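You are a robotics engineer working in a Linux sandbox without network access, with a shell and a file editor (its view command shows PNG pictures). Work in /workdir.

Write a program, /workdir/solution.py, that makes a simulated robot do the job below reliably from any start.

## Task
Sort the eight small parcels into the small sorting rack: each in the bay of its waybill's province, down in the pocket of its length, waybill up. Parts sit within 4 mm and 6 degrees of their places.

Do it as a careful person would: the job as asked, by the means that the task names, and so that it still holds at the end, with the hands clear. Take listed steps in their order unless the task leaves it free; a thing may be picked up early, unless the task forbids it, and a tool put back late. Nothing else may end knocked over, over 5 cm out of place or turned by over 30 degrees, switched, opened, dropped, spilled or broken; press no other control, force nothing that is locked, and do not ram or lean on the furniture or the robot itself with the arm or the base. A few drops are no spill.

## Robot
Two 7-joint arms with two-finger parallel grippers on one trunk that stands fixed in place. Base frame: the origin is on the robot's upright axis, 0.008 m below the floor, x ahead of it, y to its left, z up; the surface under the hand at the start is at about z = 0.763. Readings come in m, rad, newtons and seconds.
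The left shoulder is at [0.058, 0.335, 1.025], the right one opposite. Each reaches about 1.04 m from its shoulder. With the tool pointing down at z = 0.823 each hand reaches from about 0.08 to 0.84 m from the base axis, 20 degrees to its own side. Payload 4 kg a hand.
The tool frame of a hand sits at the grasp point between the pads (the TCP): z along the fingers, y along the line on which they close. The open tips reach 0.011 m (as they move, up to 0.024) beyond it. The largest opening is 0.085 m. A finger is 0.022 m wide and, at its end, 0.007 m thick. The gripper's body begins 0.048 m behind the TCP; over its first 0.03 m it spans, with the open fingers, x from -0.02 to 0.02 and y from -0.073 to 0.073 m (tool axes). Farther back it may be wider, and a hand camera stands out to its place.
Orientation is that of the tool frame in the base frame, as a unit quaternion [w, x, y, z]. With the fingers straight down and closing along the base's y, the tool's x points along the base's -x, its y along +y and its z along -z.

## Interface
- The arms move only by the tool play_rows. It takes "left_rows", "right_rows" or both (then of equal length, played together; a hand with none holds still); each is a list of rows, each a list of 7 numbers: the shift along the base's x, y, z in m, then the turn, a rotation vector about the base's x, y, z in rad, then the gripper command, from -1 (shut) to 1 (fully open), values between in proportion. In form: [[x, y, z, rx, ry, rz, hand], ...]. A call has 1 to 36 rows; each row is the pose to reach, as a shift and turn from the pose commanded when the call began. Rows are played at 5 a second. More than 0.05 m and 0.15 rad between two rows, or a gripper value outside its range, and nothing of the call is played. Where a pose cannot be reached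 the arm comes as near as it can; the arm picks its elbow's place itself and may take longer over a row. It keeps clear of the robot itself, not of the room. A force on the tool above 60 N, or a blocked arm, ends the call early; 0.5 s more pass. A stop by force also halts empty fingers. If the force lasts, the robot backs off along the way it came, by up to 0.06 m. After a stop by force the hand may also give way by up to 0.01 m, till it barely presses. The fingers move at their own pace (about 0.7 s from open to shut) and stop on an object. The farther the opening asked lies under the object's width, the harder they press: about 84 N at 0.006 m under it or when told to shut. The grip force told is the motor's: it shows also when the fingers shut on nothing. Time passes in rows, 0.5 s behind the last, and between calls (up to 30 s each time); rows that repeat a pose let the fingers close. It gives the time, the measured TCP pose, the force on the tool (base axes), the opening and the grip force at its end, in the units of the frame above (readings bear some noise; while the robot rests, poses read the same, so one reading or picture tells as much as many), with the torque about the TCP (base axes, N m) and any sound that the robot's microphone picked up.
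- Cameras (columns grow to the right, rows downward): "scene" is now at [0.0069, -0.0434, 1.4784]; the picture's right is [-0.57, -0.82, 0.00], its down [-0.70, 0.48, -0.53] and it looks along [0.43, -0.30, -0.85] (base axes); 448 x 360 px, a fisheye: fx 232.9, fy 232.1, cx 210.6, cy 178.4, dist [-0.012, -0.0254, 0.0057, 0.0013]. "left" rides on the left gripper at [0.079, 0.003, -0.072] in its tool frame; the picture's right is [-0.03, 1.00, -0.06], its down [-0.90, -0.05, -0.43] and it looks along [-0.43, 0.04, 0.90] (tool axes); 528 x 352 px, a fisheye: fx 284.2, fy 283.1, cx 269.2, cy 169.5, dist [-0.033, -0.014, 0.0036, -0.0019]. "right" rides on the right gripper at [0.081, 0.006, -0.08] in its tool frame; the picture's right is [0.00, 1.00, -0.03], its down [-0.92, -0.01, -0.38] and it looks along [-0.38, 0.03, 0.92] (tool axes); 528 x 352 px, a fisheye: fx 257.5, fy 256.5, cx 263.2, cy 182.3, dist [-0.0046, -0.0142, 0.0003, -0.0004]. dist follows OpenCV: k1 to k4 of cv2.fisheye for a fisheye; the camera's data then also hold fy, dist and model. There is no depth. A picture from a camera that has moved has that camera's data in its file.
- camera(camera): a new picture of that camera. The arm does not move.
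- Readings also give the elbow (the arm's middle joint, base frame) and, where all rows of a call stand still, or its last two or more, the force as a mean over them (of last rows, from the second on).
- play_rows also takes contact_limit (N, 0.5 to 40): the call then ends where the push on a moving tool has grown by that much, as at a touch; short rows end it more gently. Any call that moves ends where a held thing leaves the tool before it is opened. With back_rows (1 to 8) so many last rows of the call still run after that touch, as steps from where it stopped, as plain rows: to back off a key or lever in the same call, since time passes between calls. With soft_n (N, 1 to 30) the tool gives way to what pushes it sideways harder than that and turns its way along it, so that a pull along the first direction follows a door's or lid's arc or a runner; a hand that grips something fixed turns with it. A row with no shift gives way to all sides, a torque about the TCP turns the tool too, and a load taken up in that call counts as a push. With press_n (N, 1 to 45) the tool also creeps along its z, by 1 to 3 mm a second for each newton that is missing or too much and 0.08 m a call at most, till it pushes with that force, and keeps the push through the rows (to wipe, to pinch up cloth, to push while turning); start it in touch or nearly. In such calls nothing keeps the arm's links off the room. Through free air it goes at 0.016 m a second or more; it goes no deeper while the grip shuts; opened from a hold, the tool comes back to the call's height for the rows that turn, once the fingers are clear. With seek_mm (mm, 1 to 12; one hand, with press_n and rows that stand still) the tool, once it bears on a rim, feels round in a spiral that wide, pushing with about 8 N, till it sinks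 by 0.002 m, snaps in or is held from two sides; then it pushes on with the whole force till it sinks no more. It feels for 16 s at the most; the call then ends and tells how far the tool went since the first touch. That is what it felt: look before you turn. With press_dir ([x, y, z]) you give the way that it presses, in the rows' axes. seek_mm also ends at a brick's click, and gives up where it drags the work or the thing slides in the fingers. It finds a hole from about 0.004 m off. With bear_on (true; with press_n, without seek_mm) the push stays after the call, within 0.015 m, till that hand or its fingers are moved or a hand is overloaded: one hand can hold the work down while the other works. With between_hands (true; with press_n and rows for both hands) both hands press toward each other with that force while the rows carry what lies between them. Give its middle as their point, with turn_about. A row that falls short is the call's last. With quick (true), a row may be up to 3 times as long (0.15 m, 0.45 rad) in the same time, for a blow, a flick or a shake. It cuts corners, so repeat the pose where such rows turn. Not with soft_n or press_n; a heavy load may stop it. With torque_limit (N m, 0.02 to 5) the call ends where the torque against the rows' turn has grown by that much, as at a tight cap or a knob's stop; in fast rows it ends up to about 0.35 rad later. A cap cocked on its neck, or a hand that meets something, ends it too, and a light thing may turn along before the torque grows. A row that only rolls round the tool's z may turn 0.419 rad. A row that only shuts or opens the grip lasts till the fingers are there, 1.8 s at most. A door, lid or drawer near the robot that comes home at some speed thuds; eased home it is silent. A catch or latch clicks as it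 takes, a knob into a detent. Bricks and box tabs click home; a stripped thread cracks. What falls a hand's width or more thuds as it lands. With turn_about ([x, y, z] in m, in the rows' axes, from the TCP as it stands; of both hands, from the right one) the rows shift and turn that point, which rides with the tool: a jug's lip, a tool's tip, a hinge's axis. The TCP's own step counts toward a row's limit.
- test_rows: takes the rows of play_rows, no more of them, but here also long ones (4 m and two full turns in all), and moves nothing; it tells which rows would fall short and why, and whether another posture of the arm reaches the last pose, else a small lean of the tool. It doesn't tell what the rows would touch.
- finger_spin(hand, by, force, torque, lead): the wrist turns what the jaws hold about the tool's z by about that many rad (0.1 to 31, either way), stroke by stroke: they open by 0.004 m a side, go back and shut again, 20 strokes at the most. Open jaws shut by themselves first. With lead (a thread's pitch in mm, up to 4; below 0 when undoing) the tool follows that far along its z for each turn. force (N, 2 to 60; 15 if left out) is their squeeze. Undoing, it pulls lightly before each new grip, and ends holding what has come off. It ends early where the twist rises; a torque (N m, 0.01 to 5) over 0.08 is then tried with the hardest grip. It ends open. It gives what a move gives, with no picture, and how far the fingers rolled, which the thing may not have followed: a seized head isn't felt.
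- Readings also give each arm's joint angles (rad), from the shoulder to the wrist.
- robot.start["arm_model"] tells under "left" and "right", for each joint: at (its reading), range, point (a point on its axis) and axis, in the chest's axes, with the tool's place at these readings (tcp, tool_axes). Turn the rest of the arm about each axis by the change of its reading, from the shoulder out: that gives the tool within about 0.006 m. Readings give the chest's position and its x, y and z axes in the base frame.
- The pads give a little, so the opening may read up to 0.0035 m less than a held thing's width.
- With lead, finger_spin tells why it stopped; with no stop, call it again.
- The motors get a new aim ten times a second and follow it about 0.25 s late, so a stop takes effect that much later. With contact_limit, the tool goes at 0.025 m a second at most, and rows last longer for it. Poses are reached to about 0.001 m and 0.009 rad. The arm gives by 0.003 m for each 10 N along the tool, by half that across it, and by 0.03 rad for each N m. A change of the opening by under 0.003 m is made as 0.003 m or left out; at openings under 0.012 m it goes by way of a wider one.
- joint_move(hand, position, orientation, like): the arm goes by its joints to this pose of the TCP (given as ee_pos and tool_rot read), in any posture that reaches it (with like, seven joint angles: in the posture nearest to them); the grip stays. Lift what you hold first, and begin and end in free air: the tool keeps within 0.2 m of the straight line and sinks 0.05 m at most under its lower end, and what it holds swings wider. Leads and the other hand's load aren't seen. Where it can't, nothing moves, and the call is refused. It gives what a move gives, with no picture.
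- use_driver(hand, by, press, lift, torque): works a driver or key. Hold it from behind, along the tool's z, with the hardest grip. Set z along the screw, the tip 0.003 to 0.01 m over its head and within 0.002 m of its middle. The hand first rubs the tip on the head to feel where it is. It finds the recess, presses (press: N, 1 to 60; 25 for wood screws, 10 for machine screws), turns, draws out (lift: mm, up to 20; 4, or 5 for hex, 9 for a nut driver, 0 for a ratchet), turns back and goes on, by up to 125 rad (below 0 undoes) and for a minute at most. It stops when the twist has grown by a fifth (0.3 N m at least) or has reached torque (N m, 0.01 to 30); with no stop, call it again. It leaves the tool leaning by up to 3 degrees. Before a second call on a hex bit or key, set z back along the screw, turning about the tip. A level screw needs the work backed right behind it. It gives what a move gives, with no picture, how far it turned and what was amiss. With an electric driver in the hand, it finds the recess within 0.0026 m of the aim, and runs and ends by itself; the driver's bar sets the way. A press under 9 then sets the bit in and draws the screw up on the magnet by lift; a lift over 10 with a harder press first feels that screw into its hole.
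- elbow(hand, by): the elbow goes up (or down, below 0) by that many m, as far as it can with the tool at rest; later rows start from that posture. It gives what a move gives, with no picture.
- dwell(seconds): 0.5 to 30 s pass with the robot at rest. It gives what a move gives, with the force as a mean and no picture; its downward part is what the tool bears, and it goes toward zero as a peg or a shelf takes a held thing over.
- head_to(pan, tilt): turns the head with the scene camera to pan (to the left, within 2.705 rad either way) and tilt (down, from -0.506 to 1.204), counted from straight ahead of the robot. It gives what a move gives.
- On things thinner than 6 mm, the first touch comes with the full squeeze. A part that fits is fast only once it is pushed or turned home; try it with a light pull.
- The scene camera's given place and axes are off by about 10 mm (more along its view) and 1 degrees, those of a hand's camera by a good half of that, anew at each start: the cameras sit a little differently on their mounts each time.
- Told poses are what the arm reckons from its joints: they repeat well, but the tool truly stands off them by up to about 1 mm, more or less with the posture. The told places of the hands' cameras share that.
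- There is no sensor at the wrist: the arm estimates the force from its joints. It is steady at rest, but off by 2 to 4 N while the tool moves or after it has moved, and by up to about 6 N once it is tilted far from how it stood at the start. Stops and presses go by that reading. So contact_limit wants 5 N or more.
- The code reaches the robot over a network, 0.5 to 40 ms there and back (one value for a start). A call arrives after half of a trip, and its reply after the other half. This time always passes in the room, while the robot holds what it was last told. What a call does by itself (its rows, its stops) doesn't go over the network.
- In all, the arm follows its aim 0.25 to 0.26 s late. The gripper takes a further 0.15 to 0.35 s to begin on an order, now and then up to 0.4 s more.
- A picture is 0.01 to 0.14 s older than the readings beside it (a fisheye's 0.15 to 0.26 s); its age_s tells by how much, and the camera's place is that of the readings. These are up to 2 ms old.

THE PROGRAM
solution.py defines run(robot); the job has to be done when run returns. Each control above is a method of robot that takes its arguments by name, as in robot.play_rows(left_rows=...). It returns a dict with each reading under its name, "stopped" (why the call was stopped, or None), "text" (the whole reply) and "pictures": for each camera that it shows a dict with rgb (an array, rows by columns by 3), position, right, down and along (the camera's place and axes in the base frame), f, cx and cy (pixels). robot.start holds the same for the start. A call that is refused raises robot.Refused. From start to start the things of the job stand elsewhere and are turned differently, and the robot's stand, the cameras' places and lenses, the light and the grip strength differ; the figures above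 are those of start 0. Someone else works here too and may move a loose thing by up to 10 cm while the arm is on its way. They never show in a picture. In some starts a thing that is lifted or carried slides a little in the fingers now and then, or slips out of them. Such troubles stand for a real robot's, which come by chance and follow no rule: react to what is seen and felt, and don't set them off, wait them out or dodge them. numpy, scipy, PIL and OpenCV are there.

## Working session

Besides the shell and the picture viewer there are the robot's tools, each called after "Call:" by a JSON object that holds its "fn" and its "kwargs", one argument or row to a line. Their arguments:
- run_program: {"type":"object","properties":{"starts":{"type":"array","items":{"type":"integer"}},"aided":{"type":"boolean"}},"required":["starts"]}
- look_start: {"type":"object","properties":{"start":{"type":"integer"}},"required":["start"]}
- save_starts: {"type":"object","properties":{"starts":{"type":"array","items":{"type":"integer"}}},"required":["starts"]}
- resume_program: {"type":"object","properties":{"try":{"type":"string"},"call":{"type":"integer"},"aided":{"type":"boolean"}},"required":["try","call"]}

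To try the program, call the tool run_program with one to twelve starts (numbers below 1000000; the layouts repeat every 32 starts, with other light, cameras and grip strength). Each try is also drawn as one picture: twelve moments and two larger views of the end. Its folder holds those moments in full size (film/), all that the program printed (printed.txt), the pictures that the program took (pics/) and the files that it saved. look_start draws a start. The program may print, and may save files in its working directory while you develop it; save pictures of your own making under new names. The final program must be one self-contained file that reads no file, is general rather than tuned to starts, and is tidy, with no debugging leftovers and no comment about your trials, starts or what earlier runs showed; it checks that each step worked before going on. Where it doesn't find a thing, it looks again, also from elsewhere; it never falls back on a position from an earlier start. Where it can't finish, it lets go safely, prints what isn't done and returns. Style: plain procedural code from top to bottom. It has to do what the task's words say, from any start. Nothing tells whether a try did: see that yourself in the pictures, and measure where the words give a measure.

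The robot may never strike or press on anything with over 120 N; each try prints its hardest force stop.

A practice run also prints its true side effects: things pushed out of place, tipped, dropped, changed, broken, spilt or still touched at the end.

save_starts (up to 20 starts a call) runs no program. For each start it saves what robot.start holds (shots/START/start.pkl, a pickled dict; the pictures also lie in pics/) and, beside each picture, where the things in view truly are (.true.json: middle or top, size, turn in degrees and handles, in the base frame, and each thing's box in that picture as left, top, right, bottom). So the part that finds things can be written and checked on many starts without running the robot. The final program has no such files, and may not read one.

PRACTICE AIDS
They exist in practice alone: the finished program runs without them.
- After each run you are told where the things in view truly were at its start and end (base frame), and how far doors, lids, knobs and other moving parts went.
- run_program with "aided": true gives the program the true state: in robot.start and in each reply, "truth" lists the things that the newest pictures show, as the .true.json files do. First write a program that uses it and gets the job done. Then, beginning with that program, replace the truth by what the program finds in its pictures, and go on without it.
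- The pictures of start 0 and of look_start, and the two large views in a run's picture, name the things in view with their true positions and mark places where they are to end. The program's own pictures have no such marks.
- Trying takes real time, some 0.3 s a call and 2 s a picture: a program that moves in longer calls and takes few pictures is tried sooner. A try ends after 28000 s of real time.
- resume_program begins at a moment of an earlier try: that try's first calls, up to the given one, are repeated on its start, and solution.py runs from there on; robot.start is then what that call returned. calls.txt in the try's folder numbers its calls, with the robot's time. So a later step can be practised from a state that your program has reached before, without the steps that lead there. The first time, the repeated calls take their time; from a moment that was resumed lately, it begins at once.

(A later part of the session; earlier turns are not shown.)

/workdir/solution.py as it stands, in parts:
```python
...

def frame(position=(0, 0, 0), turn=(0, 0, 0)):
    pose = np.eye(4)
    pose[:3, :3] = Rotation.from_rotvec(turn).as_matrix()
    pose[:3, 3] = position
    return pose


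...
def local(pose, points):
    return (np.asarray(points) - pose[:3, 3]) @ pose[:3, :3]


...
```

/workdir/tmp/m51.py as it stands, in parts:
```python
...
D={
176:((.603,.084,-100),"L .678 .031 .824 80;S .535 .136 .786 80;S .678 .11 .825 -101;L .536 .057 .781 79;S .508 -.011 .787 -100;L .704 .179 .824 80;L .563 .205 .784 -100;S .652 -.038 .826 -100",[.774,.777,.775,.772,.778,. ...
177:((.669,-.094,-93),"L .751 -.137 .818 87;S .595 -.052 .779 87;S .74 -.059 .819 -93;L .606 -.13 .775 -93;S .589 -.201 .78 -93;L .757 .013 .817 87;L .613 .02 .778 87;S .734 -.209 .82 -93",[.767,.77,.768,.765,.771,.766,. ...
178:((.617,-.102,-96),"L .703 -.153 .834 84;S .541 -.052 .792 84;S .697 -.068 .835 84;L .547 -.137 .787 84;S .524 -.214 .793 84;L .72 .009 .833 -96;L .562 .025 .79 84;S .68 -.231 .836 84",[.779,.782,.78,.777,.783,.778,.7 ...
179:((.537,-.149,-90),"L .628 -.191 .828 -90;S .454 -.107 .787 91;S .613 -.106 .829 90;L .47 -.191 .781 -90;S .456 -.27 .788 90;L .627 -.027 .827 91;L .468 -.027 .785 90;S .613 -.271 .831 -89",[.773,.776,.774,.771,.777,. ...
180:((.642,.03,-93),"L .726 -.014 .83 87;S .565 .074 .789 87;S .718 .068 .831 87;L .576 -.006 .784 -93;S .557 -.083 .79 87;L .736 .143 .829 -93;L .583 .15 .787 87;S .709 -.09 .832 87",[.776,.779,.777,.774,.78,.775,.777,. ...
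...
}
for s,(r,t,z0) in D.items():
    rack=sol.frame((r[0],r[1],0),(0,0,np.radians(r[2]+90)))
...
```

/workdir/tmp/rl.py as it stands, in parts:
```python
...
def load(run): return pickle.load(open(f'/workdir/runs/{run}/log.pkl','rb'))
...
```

Call:
{"fn": "run_program", "kwargs": {
  "starts": [218,219,220,221,222,223,224,225,226,227]
}}

```text
start 218: the program ran to its end; ended at 416 s after 237 calls; force stops 0; side effects: none; picture: runs/057_start218/film.png
truly, at the start (base frame, m): long small parcel middle [0.594, -0.289, 0.781], turned 92.0 degrees; short small parcel middle [0.7, 0.513, 0.784], turned -17.0 degrees; short small parcel middle [0.723, -0.274, 0.782], turned 33.0 degrees; long small parcel middle [0.726, 0.423, 0.778], turned 126.0 degrees; short small parcel middle [0.593, -0.191, 0.785], turned -171.0 degrees; long small parcel middle [0.727, -0.18, 0.779], turned 92.0 degrees; long small parcel middle [0.53, 0.449, 0.782], turned 122.0 degrees; short small parcel middle [0.609, 0.362, 0.783], turned 20.0 degrees; green post tray middle [0.661, -0.232, 0.763], turned -85.0 degrees; small sorting rack middle [0.657, 0.075, 0.794], turned -86.0 degrees
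truly, at the end (base frame, m): long small parcel middle [0.75, 0.039, 0.836], turned 94.0 degrees; short small parcel middle [0.572, 0.112, 0.794], turned -87.0 degrees; short small parcel middle [0.729, 0.122, 0.837], turned 94.0 degrees; long small parcel middle [0.593, 0.029, 0.789], turned 94.0 degrees; short small parcel middle [0.584, -0.052, 0.795], turned 94.0 degrees; long small parcel middle [0.741, 0.203, 0.835], turned 94.0 degrees; long small parcel middle [0.583, 0.193, 0.792], turned 94.0 degrees; short small parcel middle [0.741, -0.042, 0.838], turned 94.0 degrees; grey post tray middle [0.64, 0.435, 0.763], turned -58.0 degrees; green post tray middle [0.661, -0.232, 0.763], turned -85.0 degrees
All eight parcels are in their pockets.

start 219: the program ran to its end; ended at 426 s after 250 calls; force stops 0; side effects: none; picture: runs/057_start219/film.png
truly, at the start (base frame, m): long small parcel middle [0.514, 0.393, 0.77], turned 102.0 degrees; short small parcel middle [0.657, 0.375, 0.773], turned 54.0 degrees; short small parcel middle [0.543, -0.314, 0.771], turned 49.0 degrees; long small parcel middle [0.585, -0.407, 0.768], turned 100.0 degrees; short small parcel middle [0.536, 0.304, 0.774], turned 92.0 degrees; long small parcel middle [0.679, 0.284, 0.769], turned 77.0 degrees; long small parcel middle [0.661, -0.239, 0.771], turned -67.0 degrees; short small parcel middle [0.695, -0.331, 0.772], turned -97.0 degrees; green post tray middle [0.63, -0.32, 0.752], turned -62.0 degrees; grey post tray middle [0.6, 0.339, 0.752], turned -90.0 degrees; small sorting rack middle [0.6, 0.035, 0.784], turned -86.0 degrees
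truly, at the end (base frame, m): long small parcel middle [0.696, 0.0, 0.827], turned 94.0 degrees; short small parcel middle [0.512, 0.071, 0.784], turned 94.0 degrees; short small parcel middle [0.675, 0.084, 0.828], turned 94.0 degrees; long small parcel middle [0.536, -0.013, 0.779], turned 94.0 degrees; short small parcel middle [0.526, -0.095, 0.785], turned 94.0 degrees; long small parcel middle [0.684, 0.168, 0.826], turned 94.0 degrees; long small parcel middle [0.524, 0.155, 0.782], turned -86.0 degrees; short small parcel middle [0.687, -0.084, 0.829], turned -85.0 degrees; grey post tray middle [0.6, 0.339, 0.752], turned -90.0 degrees; green post tray middle [0.63, -0.32, 0.752], turned -62.0 degrees
All eight parcels are in their pockets.

start 220: the program ran to its end; ended at 421 s after 246 calls; force stops 0; side effects: none; picture: runs/057_start220/film.png
truly, at the start (base frame, m): long small parcel middle [0.782, 0.348, 0.771], turned -106.0 degrees; short small parcel middle [0.789, 0.273, 0.774], turned -107.0 degrees; short small parcel middle [0.667, -0.322, 0.772], turned -52.0 degrees; long small parcel middle [0.525, -0.311, 0.769], turned -81.0 degrees; short small parcel middle [0.648, 0.374, 0.776], turned 79.0 degrees; long small parcel middle [0.638, 0.272, 0.77], turned -104.0 degrees; long small parcel middle [0.677, -0.425, 0.772], turned -102.0 degrees; short small parcel middle [0.525, -0.402, 0.773], turned -103.0 degrees; grey post tray middle [0.608, -0.374, 0.753], turned -85.0 degrees; small sorting rack middle [0.62, -0.044, 0.786], turned -94.0 degrees; green post tray middle [0.707, 0.327, 0.753], turned -92.0 degrees
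truly, at the end (base frame, m): long small parcel middle [0.71, -0.097, 0.829], turned -95.0 degrees; short small parcel middle [0.537, 0.005, 0.786], turned -95.0 degrees; short small parcel middle [0.702, -0.007, 0.83], turned -95.0 degrees; long small parcel middle [0.547, -0.082, 0.78], turned -95.0 degrees; short small parcel middle [0.525, -0.165, 0.787], turned 86.0 degrees; long small parcel middle [0.725, 0.075, 0.828], turned -95.0 degrees; long small parcel middle [0.561, 0.088, 0.784], turned -95.0 degrees; short small parcel middle [0.689, -0.177, 0.831], turned -95.0 degrees; grey post tray middle [0.608, -0.374, 0.753], turned -85.0 degrees; green post tray middle [0.707, 0.327, 0.753], turned -92.0 degrees
All eight parcels are in their pockets.

start 221: the program ran to its end; ended at 408 s after 228 calls; force stops 0; side effects: none; picture: runs/057_start221/film.png
truly, at the start (base frame, m): long small parcel middle [0.563, -0.388, 0.776], turned 83.0 degrees; short small parcel middle [0.559, -0.271, 0.778], turned 0.0 degrees; short small parcel middle [0.696, -0.367, 0.777], turned -2.0 degrees; long small parcel middle [0.7, -0.266, 0.774], turned -87.0 degrees; short small parcel middle [0.606, 0.308, 0.779], turned 132.0 degrees; long small parcel middle [0.456, 0.298, 0.775], turned -67.0 degrees; long small parcel middle [0.648, 0.244, 0.777], turned -68.0 degrees; short small parcel middle [0.511, 0.217, 0.777], turned 169.0 degrees; small sorting rack middle [0.58, -0.034, 0.788], turned -85.0 degrees; green post tray middle [0.632, -0.319, 0.76], turned -83.0 degrees; grey post tray middle [0.562, 0.261, 0.76], turned -76.0 degrees
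truly, at the end (base frame, m): long small parcel middle [0.667, -0.065, 0.826], turned 95.0 degrees; short small parcel middle [0.502, 0.0, 0.788], turned -85.0 degrees; short small parcel middle [0.647, 0.011, 0.827], turned 95.0 degrees; long small parcel middle [0.522, -0.077, 0.783], turned -85.0 degrees; short small parcel middle [0.514, -0.151, 0.789], turned 95.0 degrees; long small parcel middle [0.656, 0.085, 0.825], turned -85.0 degrees; long small parcel middle [0.51, 0.073, 0.786], turned -85.0 degrees; short small parcel middle [0.659, -0.14, 0.828], turned -86.0 degrees; grey post tray middle [0.562, 0.261, 0.76], turned -76.0 degrees; green post tray middle [0.632, -0.319, 0.76], turned -83.0 degrees
All eight parcels are in their pockets.

start 222: the program ran to its end; ended at 482 s after 285 calls; force stops 0; side effects: none; picture: runs/057_start222/film.png
truly, at the start (base frame, m): long small parcel middle [0.676, -0.527, 0.784], turned -70.0 degrees; short small parcel middle [0.552, -0.553, 0.787], turned -79.0 degrees; short small parcel middle [0.673, -0.43, 0.785], turned -83.0 degrees; long small parcel middle [0.576, 0.133, 0.782], turned 94.0 degrees; short small parcel middle [0.717, 0.131, 0.788], turned 100.0 degrees; long small parcel middle [0.537, -0.457, 0.783], turned -104.0 degrees; long small parcel middle [0.716, 0.237, 0.785], turned -82.0 degrees; short small parcel middle [0.575, 0.235, 0.786], turned 57.0 degrees; grey post tray middle [0.599, -0.497, 0.766], turned -83.0 degrees; green post tray middle [0.64, 0.189, 0.766], turned -84.0 degrees; small sorting rack middle [0.616, -0.138, 0.798], turned -93.0 degrees
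truly, at the end (base frame, m): long small parcel middle [0.709, -0.187, 0.842], turned -93.0 degrees; short small parcel middle [0.533, -0.089, 0.798], turned -93.0 degrees; short small parcel middle [0.697, -0.099, 0.843], turned -94.0 degrees; long small parcel middle [0.544, -0.178, 0.793], turned 87.0 degrees; short small parcel middle [0.524, -0.26, 0.799], turned 86.0 degrees; long small parcel middle [0.719, -0.016, 0.841], turned -93.0 degrees; long small parcel middle [0.554, -0.008, 0.796], turned -93.0 degrees; short small parcel middle [0.69, -0.27, 0.844], turned 87.0 degrees; grey post tray middle [0.599, -0.497, 0.766], turned -83.0 degrees; green post tray middle [0.641, 0.189, 0.766], turned -84.0 degrees
All eight parcels are in their pockets.

start 223: the program ran to its end; ended at 422 s after 243 calls; force stops 0; side effects: none; picture: runs/057_start223/film.png
truly, at the start (base frame, m): long small parcel middle [0.509, 0.428, 0.786], turned 119.0 degrees; short small parcel middle [0.666, -0.332, 0.789], turned -76.0 degrees; short small parcel middle [0.502, -0.223, 0.787], turned -89.0 degrees; long small parcel middle [0.531, -0.306, 0.783], turned -88.0 degrees; short small parcel middle [0.509, 0.337, 0.79], turned -45.0 degrees; long small parcel middle [0.671, -0.23, 0.784], turned 88.0 degrees; long small parcel middle [0.685, 0.35, 0.787], turned -87.0 degrees; short small parcel middle [0.647, 0.446, 0.788], turned -133.0 degrees; small sorting rack middle [0.576, 0.06, 0.8], turned -81.0 degrees; grey post tray middle [0.586, 0.384, 0.767], turned -80.0 degrees
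truly, at the end (base frame, m): long small parcel middle [0.678, 0.031, 0.844], turned 100.0 degrees; short small parcel middle [0.484, 0.09, 0.8], turned -81.0 degrees; short small parcel middle [0.647, 0.117, 0.845], turned -80.0 degrees; long small parcel middle [0.514, 0.006, 0.795], turned -81.0 degrees; short small parcel middle [0.513, -0.079, 0.801], turned -81.0 degrees; long small parcel middle [0.649, 0.202, 0.843], turned 99.0 degrees; long small parcel middle [0.487, 0.174, 0.798], turned -81.0 degrees; short small parcel middle [0.676, -0.052, 0.846], turned -80.0 degrees; grey post tray middle [0.586, 0.384, 0.767], turned -80.0 degrees; green post tray middle [0.61, -0.272, 0.767], turned -90.0 degrees
All eight parcels are in their pockets.

start 224: the program ran to its end; ended at 459 s after 271 calls; force stops 0; side effects: none; picture: runs/057_start224/film.png
truly, at the start (base frame, m): long small parcel middle [0.619, 0.13, 0.788], turned 93.0 degrees; short small parcel middle [0.578, -0.559, 0.792], turned -131.0 degrees; short small parcel middle [0.761, 0.123, 0.79], turned -140.0 degrees; long small parcel middle [0.604, -0.444, 0.786], turned 99.0 degrees; short small parcel middle [0.755, -0.476, 0.793], turned -169.0 degrees; long small parcel middle [0.731, -0.57, 0.787], turned 101.0 degrees; long small parcel middle [0.761, 0.222, 0.79], turned -102.0 degrees; short small parcel middle [0.618, 0.261, 0.791], turned -87.0 degrees; green post tray middle [0.693, 0.175, 0.77], turned -104.0 degrees; small sorting rack middle [0.662, -0.158, 0.803], turned -92.0 degrees; grey post tray middle [0.667, -0.514, 0.77], turned -97.0 degrees
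truly, at the end (base frame, m): long small parcel middle [0.757, -0.205, 0.847], turned 88.0 degrees; short small parcel middle [0.577, -0.111, 0.803], turned -92.0 degrees; short small parcel middle [0.744, -0.115, 0.848], turned -92.0 degrees; long small parcel middle [0.591, -0.2, 0.797], turned 89.0 degrees; short small parcel middle [0.572, -0.284, 0.804], turned -91.0 degrees; long small parcel middle [0.761, -0.031, 0.846], turned 89.0 degrees; long small parcel middle [0.594, -0.027, 0.8], turned -92.0 degrees; short small parcel middle [0.74, -0.289, 0.849], turned -92.0 degrees; grey post tray middle [0.667, -0.514, 0.77], turned -97.0 degrees
All eight parcels are in their pockets.

start 225: the program ran to its end; ended at 447 s after 268 calls; force stops 0; side effects: none; picture: runs/057_start225/film.png
truly, at the start (base frame, m): long small parcel middle [0.61, -0.223, 0.781], turned -70.0 degrees; short small parcel middle [0.617, -0.314, 0.784], turned 77.0 degrees; short small parcel middle [0.775, -0.192, 0.782], turned -103.0 degrees; long small parcel middle [0.78, -0.315, 0.779], turned 121.0 degrees; short small parcel middle [0.675, 0.378, 0.785], turned 34.0 degrees; long small parcel middle [0.649, 0.482, 0.78], turned 118.0 degrees; long small parcel middle [0.531, 0.376, 0.782], turned -77.0 degrees; short small parcel middle [0.492, 0.49, 0.783], turned -111.0 degrees; green post tray middle [0.587, 0.439, 0.766], turned 92.0 degrees; small sorting rack middle [0.621, 0.049, 0.793], turned -76.0 degrees; grey post tray middle [0.697, -0.268, 0.766], turned 104.0 degrees
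truly, at the end (base frame, m): long small parcel middle [0.712, 0.032, 0.832], turned -76.0 degrees; short small parcel middle [0.537, 0.068, 0.793], turned 104.0 degrees; short small parcel middle [0.68, 0.103, 0.833], turned -76.0 degrees; long small parcel middle [0.571, -0.004, 0.789], turned 104.0 degrees; short small parcel middle [0.575, -0.079, 0.794], turned 104.0 degrees; long small parcel middle [0.676, 0.179, 0.831], turned 104.0 degrees; long small parcel middle [0.534, 0.143, 0.791], turned -76.0 degrees; short small parcel middle [0.716, -0.044, 0.834], turned -76.0 degrees; green post tray middle [0.587, 0.439, 0.766], turned 92.0 degrees; grey post tray middle [0.697, -0.268, 0.766], turned 104.0 degrees
All eight parcels are in their pockets.

start 226: the program ran to its end; ended at 406 s after 233 calls; force stops 0; side effects: none; picture: runs/057_start226/film.png
truly, at the start (base frame, m): long small parcel middle [0.587, 0.345, 0.775], turned 58.0 degrees; short small parcel middle [0.541, 0.266, 0.778], turned -152.0 degrees; short small parcel middle [0.767, -0.376, 0.776], turned 61.0 degrees; long small parcel middle [0.744, -0.289, 0.773], turned -86.0 degrees; short small parcel middle [0.74, 0.318, 0.779], turned -145.0 degrees; long small parcel middle [0.59, -0.402, 0.774], turned -69.0 degrees; long small parcel middle [0.732, 0.215, 0.776], turned -95.0 degrees; short small parcel middle [0.573, -0.311, 0.777], turned -91.0 degrees; grey post tray middle [0.649, 0.289, 0.757], turned -101.0 degrees; small sorting rack middle [0.611, -0.04, 0.788], turned -90.0 degrees
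truly, at the end (base frame, m): long small parcel middle [0.702, -0.084, 0.829], turned 89.0 degrees; short small parcel middle [0.529, 0.002, 0.788], turned -90.0 degrees; short small parcel middle [0.687, 0.002, 0.83], turned 90.0 degrees; long small parcel middle [0.545, -0.081, 0.783], turned -90.0 degrees; short small parcel middle [0.53, -0.159, 0.789], turned -90.0 degrees; long small parcel middle [0.703, 0.08, 0.828], turned -90.0 degrees; long small parcel middle [0.545, 0.08, 0.786], turned -91.0 degrees; short small parcel middle [0.686, -0.161, 0.831], turned -91.0 degrees; grey post tray middle [0.649, 0.289, 0.757], turned -101.0 degrees; green post tray middle [0.671, -0.341, 0.757], turned -84.0 degrees
All eight parcels are in their pockets.

start 227: the program ran to its end; ended at 433 s after 246 calls; force stops 0; side effects: none; picture: runs/057_start227/film.png
truly, at the start (base frame, m): long small parcel middle [0.684, 0.228, 0.779], turned -94.0 degrees; short small parcel middle [0.704, 0.32, 0.783], turned 65.0 degrees; short small parcel middle [0.55, -0.356, 0.781], turned 88.0 degrees; long small parcel middle [0.575, 0.349, 0.777], turned -140.0 degrees; short small parcel middle [0.527, 0.262, 0.784], turned -111.0 degrees; long small parcel middle [0.531, -0.44, 0.778], turned -84.0 degrees; long small parcel middle [0.682, -0.368, 0.781], turned -95.0 degrees; short small parcel middle [0.656, -0.465, 0.782], turned 157.0 degrees; grey post tray middle [0.632, 0.311, 0.761], turned -99.0 degrees; small sorting rack middle [0.634, -0.054, 0.794], turned -111.0 degrees; green post tray middle [0.599, -0.412, 0.761], turned -101.0 degrees
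truly, at the end (base frame, m): long small parcel middle [0.711, -0.13, 0.838], turned -111.0 degrees; short small parcel middle [0.569, 0.017, 0.794], turned 69.0 degrees; short small parcel middle [0.724, -0.041, 0.839], turned 69.0 degrees; long small parcel middle [0.553, -0.07, 0.788], turned -110.0 degrees; short small parcel middle [0.507, -0.143, 0.795], turned -111.0 degrees; long small parcel middle [0.771, 0.032, 0.837], turned -111.0 degrees; long small parcel middle [0.613, 0.091, 0.792], turned -111.0 degrees; short small parcel middle [0.665, -0.203, 0.84], turned 69.0 degrees; green post tray middle [0.599, -0.412, 0.761], turned -101.0 degrees; grey post tray middle [0.632, 0.311, 0.761], turned -99.0 degrees
All eight parcels are in their pockets.
```

```bash
cd /workdir && cmp solution.py runs/057_start227/solution.py && echo "same file as tested" && cd tmp && python3 - <<'E'
src=open('m51.py').read()
new='''D={
201:((.588,-.068,-102),"L .673 -.131 .84 78;S .513 -.006 .796 -102;S .676 -.041 .842 -102;L .509 -.096 .791 -102;S .478 -.175 .797 -102;L .709 .036 .839 -102;L .547 .071 .794 78;S .64 -.21 .843 78",[.782,.785,.783,.78,.786,.781,.783,.784]),
208:((.603,.084,-100),"L .678 .032 .824 80;S .536 .136 .786 80;S .679 .11 .825 -100;L .536 .057 .781 80;S .509 -.012 .787 -100;L .705 .178 .824 80;L .562 .206 .784 -101;S .651 -.038 .826 -100",[.774,.777,.775,.772,.778,.773,.775,.776]),
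209:((.669,-.094,-93),"L .749 -.137 .818 86;S .596 -.052 .779 87;S .742 -.059 .819 -93;L .606 -.131 .775 -92;S .589 -.201 .78 -93;L .758 .013 .817 87;L .614 .019 .778 87;S .733 -.208 .82 -93",[.767,.77,.768,.765,.771,.766,.768,.769]),
210:((.617,-.102,-96),"L .703 -.153 .834 84;S .541 -.051 .792 84;S .697 -.068 .835 84;L .547 -.136 .787 84;S .522 -.215 .793 84;L .72 .009 .833 -96;L .563 .025 .79 84;S .681 -.232 .836 84",[.779,.782,.78,.777,.783,.778,.78,.781]),
211:((.537,-.149,-90),"L .628 -.191 .828 -90;S .455 -.107 .787 90;S .613 -.106 .829 90;L .471 -.191 .781 -90;S .455 -.271 .788 90;L .628 -.026 .827 90;L .47 -.027 .785 90;S .613 -.27 .831 -90",[.773,.776,.774,.771,.777,.772,.774,.775]),
212:((.642,.03,-93),"L .726 -.014 .83 87;S .565 .075 .789 87;S .716 .067 .831 88;L .576 -.007 .784 -92;S .557 -.083 .79 88;L .736 .143 .829 -92;L .583 .15 .787 87;S .708 -.09 .832 87",[.776,.779,.777,.774,.78,.775,.777,.778]),
213:((.611,-.019,-89),"L .697 -.056 .829 91;S .533 .019 .79 -89;S .681 .023 .83 92;L .55 -.06 .785 -88;S .537 -.134 .791 91;L .693 .096 .828 91;L .546 .093 .788 -89;S .684 -.129 .831 92",[.778,.78,.779,.776,.781,.777,.779,.779]),
214:((.56,.068,-92),"L .647 .024 .835 -92;S .482 .112 .795 -92;S .636 .107 .836 88;L .495 .029 .79 88;S .477 -.048 .796 88;L .653 .181 .834 -92;L .499 .189 .793 -92;S .63 -.052 .837 88",[.782,.785,.783,.78,.786,.781,.783,.784]),
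215:((.573,-.081,-90),"L .661 -.121 .837 90;S .495 -.04 .796 -90;S .647 -.039 .838 90;L .51 -.121 .791 -90;S .495 -.199 .797 -90;L .661 .039 .836 90;L .51 .036 .794 -90;S .647 -.197 .839 -89",[.784,.787,.785,.782,.788,.783,.785,.786]),
216:((.603,-.09,-82),"L .694 -.117 .827 -82;S .522 -.062 .787 -82;S .669 -.041 .828 -82;L .546 -.138 .782 98;S .544 -.215 .788 98;L .671 .035 .826 98;L .525 .014 .785 98;S .689 -.191 .829 98",[.775,.778,.776,.773,.779,.774,.776,.777]),
217:((.639,-.059,-95),"L .726 -.109 .825 -95;S .562 -.008 .783 85;S .719 -.024 .826 -95;L .569 -.095 .778 85;S .546 -.173 .784 85;L .742 .054 .824 85;L .584 .07 .781 -95;S .704 -.189 .827 -96",[.769,.772,.77,.767,.773,.768,.77,.771]),
218:((.657,.075,-86),"L .75 .039 .836 94;S .572 .112 .794 -87;S .729 .122 .837 94;L .593 .029 .789 94;S .584 -.052 .795 94;L .741 .203 .835 94;L .583 .193 .792 94;S .741 -.042 .838 94",[.781,.784,.782,.778,.785,.779,.782,.783]),
219:((.6,.035,-86),"L .696 0 .827 94;S .512 .071 .784 94;S .675 .084 .828 94;L .536 -.013 .779 94;S .526 -.095 .785 94;L .684 .168 .826 94;L .524 .155 .782 -86;S .687 -.084 .829 -85",[.77,.773,.771,.768,.774,.769,.771,.772]),
220:((.62,-.044,-94),"L .71 -.097 .829 -95;S .537 .005 .786 -95;S .702 -.007 .83 -95;L .547 -.082 .78 -95;S .525 -.165 .787 86;L .725 .075 .828 -95;L .561 .088 .784 -95;S .689 -.177 .831 -95",[.771,.774,.772,.769,.776,.77,.772,.773]),
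221:((.58,-.034,-85),"L .667 -.065 .826 95;S .502 0 .788 -85;S .647 .011 .827 95;L .522 -.077 .783 -85;S .514 -.151 .789 95;L .656 .085 .825 -85;L .51 .073 .786 -85;S .659 -.14 .828 -86",[.776,.778,.777,.774,.779,.775,.777,.777]),
222:((.616,-.138,-93),"L .709 -.187 .842 -93;S .533 -.089 .798 -93;S .697 -.099 .843 -94;L .544 -.178 .793 87;S .524 -.26 .799 86;L .719 -.016 .841 -93;L .554 -.008 .796 -93;S .69 -.27 .844 87",[.784,.787,.785,.782,.788,.783,.785,.786]),
223:((.576,.06,-81),"L .678 .031 .844 100;S .484 .09 .8 -81;S .647 .117 .845 -80;L .514 .006 .795 -81;S .513 -.079 .801 -81;L .649 .202 .843 99;L .487 .174 .798 -81;S .676 -.052 .846 -80",[.786,.789,.787,.783,.79,.784,.787,.788]),
224:((.662,-.158,-92),"L .757 -.205 .847 88;S .577 -.111 .803 -92;S .744 -.115 .848 -92;L .591 -.2 .797 89;S .572 -.284 .804 -91;L .761 -.031 .846 89;L .594 -.027 .8 -92;S .74 -.289 .849 -92",[.788,.792,.79,.786,.793,.787,.79,.791]),
225:((.621,.049,-76),"L .712 .032 .832 -76;S .537 .068 .793 104;S .68 .103 .833 -76;L .571 -.004 .789 104;S .575 -.079 .794 104;L .676 .179 .831 104;L .534 .143 .791 -76;S .716 -.044 .834 -76",[.781,.784,.782,.779,.785,.78,.782,.783]),
226:((.611,-.04,-90),"L .702 -.084 .829 89;S .529 .002 .788 -90;S .687 .002 .83 90;L .545 -.081 .783 -90;S .53 -.159 .789 -90;L .703 .08 .828 -90;L .545 .08 .786 -91;S .686 -.161 .831 -91",[.775,.778,.776,.773,.779,.774,.776,.777]),
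227:((.634,-.054,-111),"L .711 -.13 .838 -111;S .569 .017 .794 69;S .724 -.041 .839 69;L .553 -.07 .788 -110;S .507 -.143 .795 -111;L .771 .032 .837 -111;L .613 .091 .792 -111;S .665 -.203 .84 69",[.779,.783,.781,.777,.784,.778,.781,.782]),
}
'''
exec(src[:src.index('D={')]+new+src[src.index('for s,(r,t,z0)'):])
import glob,json
print()
for s,(r,_,z0) in D.items():
    rack=sol.frame((r[0],r[1],0),(0,0,np.radians(r[2]+90)))
    d=glob.glob(f'/workdir/runs/05[67]_start{s}')[0]
    seq=[]
    for f in sorted(glob.glob(d+'/pics/*.json'))[18:]:
        p=json.load(open(f))['position']; q=sol.local(rack,p)
        c=('R' if abs(q[1])<0.17 else 'T'); c=c.lower() if p[2]>z0[0]+0.29 else c
        if not seq or seq[-1][0]!=c: seq.append([c,0,f.split('/')[-1][:3]])
        seq[-1][1]+=1
    print(s,' '.join(f'{c}{n}'+(f'@{k}' if c=='t' or (c=='R' and n>5) else '') for c,n,k in seq))
E
```

```text
same file as tested
201 [3, 0, 2, 1, 1, 2, 0, 3] scale 1.072 max xy 2.3 mm, dz 0.1..1.1 mm, turn 0 deg
208 [3, 0, 2, 1, 1, 2, 0, 3] scale 0.935 max xy 2.1 mm, dz -0.5..0.5 mm, turn 1 deg
209 [3, 0, 2, 1, 1, 2, 0, 3] scale 0.931 max xy 2.1 mm, dz -0.3..0.7 mm, turn 1 deg
210 [3, 0, 2, 1, 1, 2, 0, 3] scale 1.019 max xy 1.7 mm, dz -0.2..-0.0 mm, turn 0 deg
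211 [3, 0, 2, 1, 1, 2, 0, 3] scale 1.021 max xy 1.8 mm, dz -0.2..0.9 mm, turn 0 deg
212 [3, 0, 2, 1, 1, 2, 0, 3] scale 0.979 max xy 2.5 mm, dz 0.2..1.1 mm, turn 1 deg
213 [3, 0, 2, 1, 1, 2, 0, 3] scale 0.949 max xy 1.9 mm, dz -0.5..0.8 mm, turn 1 deg
214 [3, 0, 2, 1, 1, 2, 0, 3] scale 0.989 max xy 1.8 mm, dz -0.4..0.1 mm, turn 0 deg
215 [3, 0, 2, 1, 1, 2, 0, 3] scale 0.983 max xy 2.9 mm, dz -0.8..-0.1 mm, turn 1 deg
216 [3, 0, 2, 1, 1, 2, 0, 3] scale 0.955 max xy 2.1 mm, dz -0.6..0.4 mm, turn 0 deg
217 [3, 0, 2, 1, 1, 2, 0, 3] scale 1.026 max xy 2.0 mm, dz 0.6..0.7 mm, turn 1 deg
218 [3, 0, 2, 1, 1, 2, 0, 3] scale 1.021 max xy 2.1 mm, dz -0.2..0.9 mm, turn 1 deg
219 [3, 0, 2, 1, 1, 2, 0, 3] scale 1.046 max xy 2.6 mm, dz 0.5..0.5 mm, turn 1 deg
220 [3, 0, 2, 1, 1, 2, 0, 3] scale 1.064 max xy 3.9 mm, dz 0.4..1.4 mm, turn 1 deg
221 [3, 0, 2, 1, 1, 2, 0, 3] scale 0.940 max xy 1.9 mm, dz -0.8..0.6 mm, turn 1 deg
222 [3, 0, 2, 1, 1, 2, 0, 3] scale 1.066 max xy 1.7 mm, dz 0.3..0.4 mm, turn 1 deg
223 [3, 0, 2, 1, 1, 2, 0, 3] scale 1.067 max xy 2.7 mm, dz 0.3..1.4 mm, turn 1 deg
224 [3, 0, 2, 1, 1, 2, 0, 3] scale 1.080 max xy 3.5 mm, dz -0.8..0.7 mm, turn 1 deg
225 [3, 0, 2, 1, 1, 2, 0, 3] scale 0.944 max xy 1.7 mm, dz -0.4..0.6 mm, turn 0 deg
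226 [3, 0, 2, 1, 1, 2, 0, 3] scale 1.011 max xy 2.4 mm, dz -0.6..-0.1 mm, turn 1 deg
227 [3, 0, 2, 1, 1, 2, 0, 3] scale 1.079 max xy 2.0 mm, dz -0.3..0.7 mm, turn 1 deg

201 T6 R4 T7 R4 T6 R4 T7 R4 T6 R4 T7 R4 T7 R4 r2 t2@270 r1 T6 R4 r2
208 T6 R4 T7 R4 T7 R4 T9 R4 T7 R4 T7 R4 T7 R4 T7 R4 r2
209 T6 R4 T7 R4 T6 R4 T6 R4 T6 R4 T7 R4 T6 R4 T6 R4 r1
210 T6 R4 T6 R4 T9 R4 T4 R4 T7 R6@198 T6 R4 T6 R4 T4 R4 r1
211 T7 R4 T7 R4 T7 R4 T6 R4 T6 R4 T6 R4 T7 R4 T6 R4 r1
212 T7 R4 T7 R4 T7 R4 T6 R4 T7 R4 T6 R4 T6 R4 r1 t2@280 r1 T1 R1 T7 R4 r1
213 T6 R4 T4 R4 T4 R4 T4 R4 T4 R4 T4 R4 T4 R4 r1 t2@227 r1 T5 R4 r1
214 T6 R4 T6 R4 T6 R4 T6 R4 T6 R4 T4 R4 T4 R4 T6 R4 r1
215 T1 t1@062 T6 R4 T6 R4 T7 R4 T7 R4 T6 R4 T6 R4 T6 R4 T6 R4 r1
216 T6 R4 T6 R4 T6 R4 T6 R4 T7 R4 T8 R4 T6 R4 r1 t2@261 r1 T1 R1 T3 R2 T7 R4 r2
217 T6 R4 T6 R4 T6 R4 T6 R4 T6 R4 T6 R4 T6 R4 T6 R4 r1
218 T6 R4 T6 R4 T6 R4 T6 R4 T6 R4 T6 R4 T6 R4 T6 R4 r1
219 T6 R4 T7 R4 T6 R4 T7 R4 T6 R4 T6 R4 T1 t1@235 T6 R4 T6 R4 r1
220 T6 R4 T7 R4 T6 R4 T6 R4 T6 R4 T6 R4 T7 R4 T7 R4 r1
221 T6 R4 T6 R4 T6 R4 T4 R4 T4 R4 T6 R4 T6 R4 T6 R4 r1
222 T7 R4 T1 t1@097 T7 R4 T7 R4 T7 R4 T6 R4 T7 R4 T6 R4 T6 R4 r1
223 T8 R4 T6 R4 T6 R4 T6 R4 T6 R4 T6 R4 T6 R4 T6 R4 r1
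224 T6 R4 T7 R4 T9 R4 T6 R4 T6 R4 T6 R4 T10 R4 T6 R4 r1
225 T9 R6@089 T7 R4 T7 R4 T6 R4 T6 R4 T6 R4 T6 R4 T6 R4 r1
226 T6 R4 T6 R4 T6 R4 T6 R4 T6 R4 T6 R4 T6 R4 T7 R4 r1
227 T6 R4 T6 R4 T6 R4 T6 R4 T6 R4 T6 R4 T6 R4 T6 R4 r1
```

```bash
cd /workdir && python3 - <<'E'
import glob, numpy as np, cv2
def pics(s,a,n,back=0):
    fs=sorted(glob.glob(f'runs/05[67]_start{s}/pics/*.png')); i=next(i for i,f in enumerate(fs) if int(f.split('/')[-1][:3])>=a)
    return [(s,f) for f in fs[i-back:i+n]]
items=pics(216,261,12)+pics(212,280,8)+pics(210,198,6)+pics(225,89,6)+pics(215,62,1,3)+pics(219,235,1,1)+pics(222,97,1,1)
tiles=[]
for s,f in items:
    im=cv2.resize(cv2.imread(f),(228,152),interpolation=cv2.INTER_AREA)
    im=np.clip(im*(235/np.percentile(im,99.5)),0,255).astype(np.uint8)
    cv2.putText(im,f"{s} "+f.split('/')[-1][:5],(3,14),0,0.5,(0,0,255),2); tiles.append(im)
while len(tiles)%8: tiles.append(tiles[0]*0)
cv2.imwrite('tmp/a.png',np.vstack([np.hstack(tiles[i:i+8]) for i in range(0,len(tiles),8)]))
tiles=[]
for s in range(218,228):
    f=[f for f in sorted(glob.glob(f'runs/057_start{s}/pics/*.png'))][-1]
    im=cv2.resize(cv2.imread(f)[20:280,124:404],None,fx=1.35,fy=1.35,interpolation=cv2.INTER_CUBIC)
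    im=np.clip(im*(230/np.percentile(im,99.5)),0,255).astype(np.uint8)
    cv2.putText(im,str(s),(5,20),0,0.6,(0,0,255),2); tiles.append(im)
cv2.imwrite('tmp/b.png',np.vstack([np.hstack(tiles[:5]),np.hstack(tiles[5:])]))
E
```

```text
(no output)
```

View /workdir/tmp/a.png

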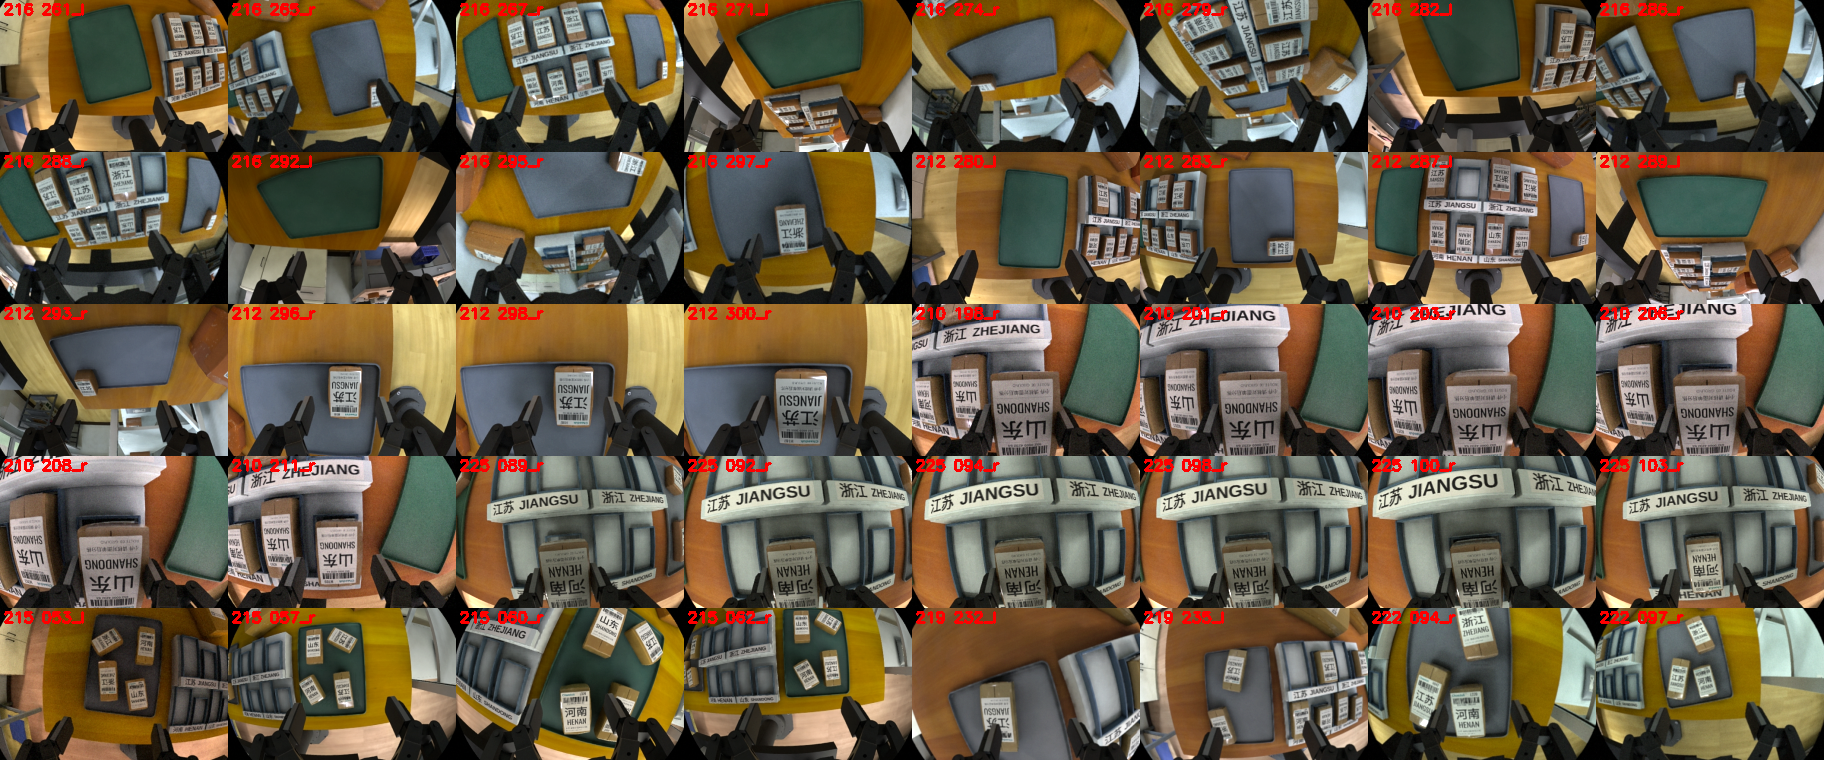

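View /workdir/tmp/b.png

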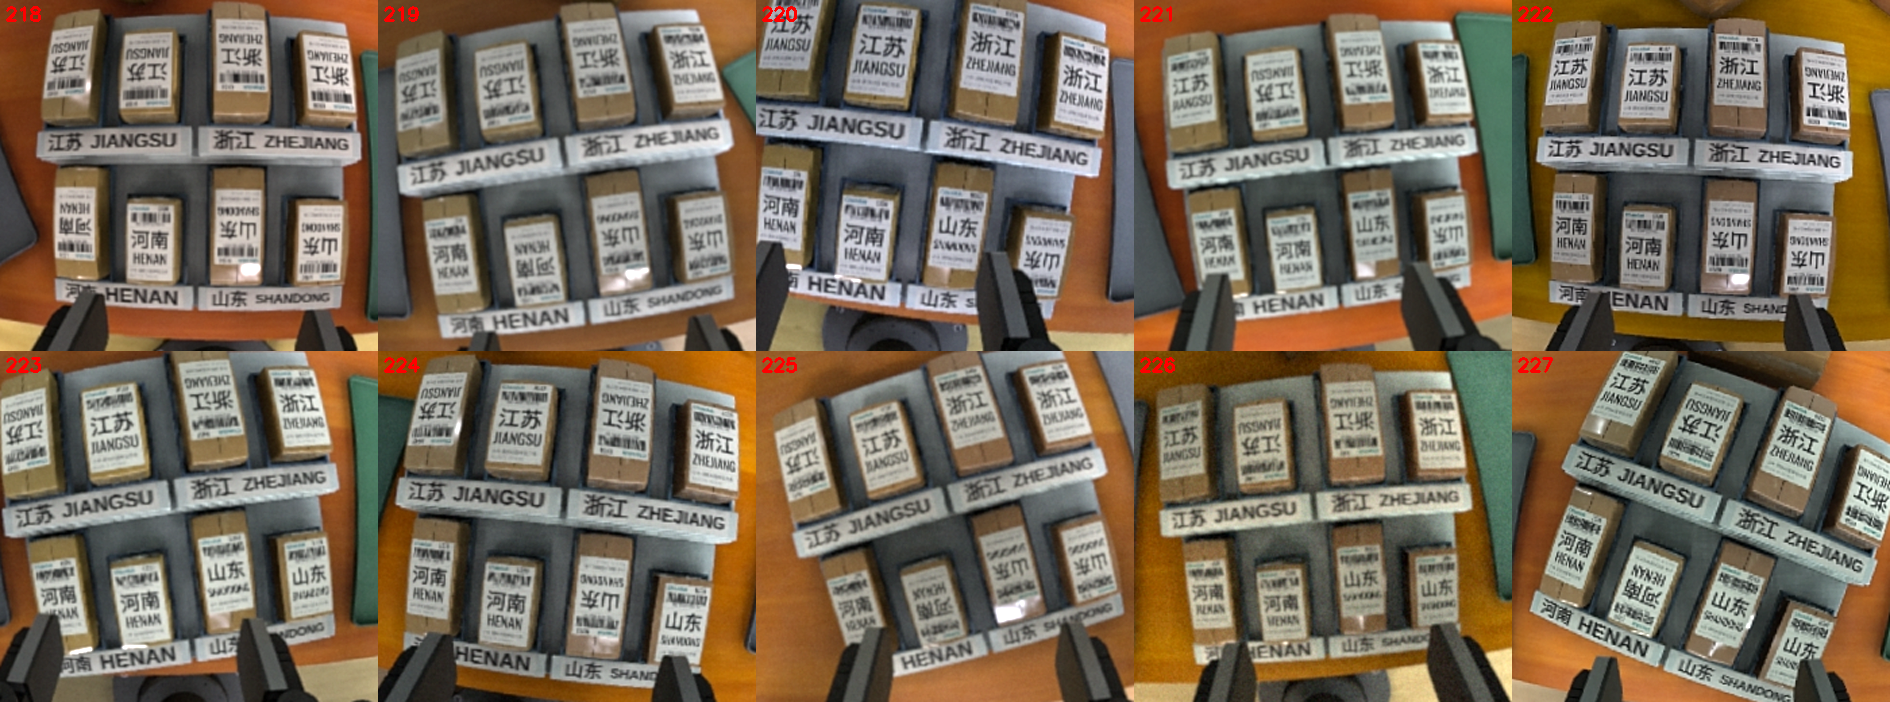

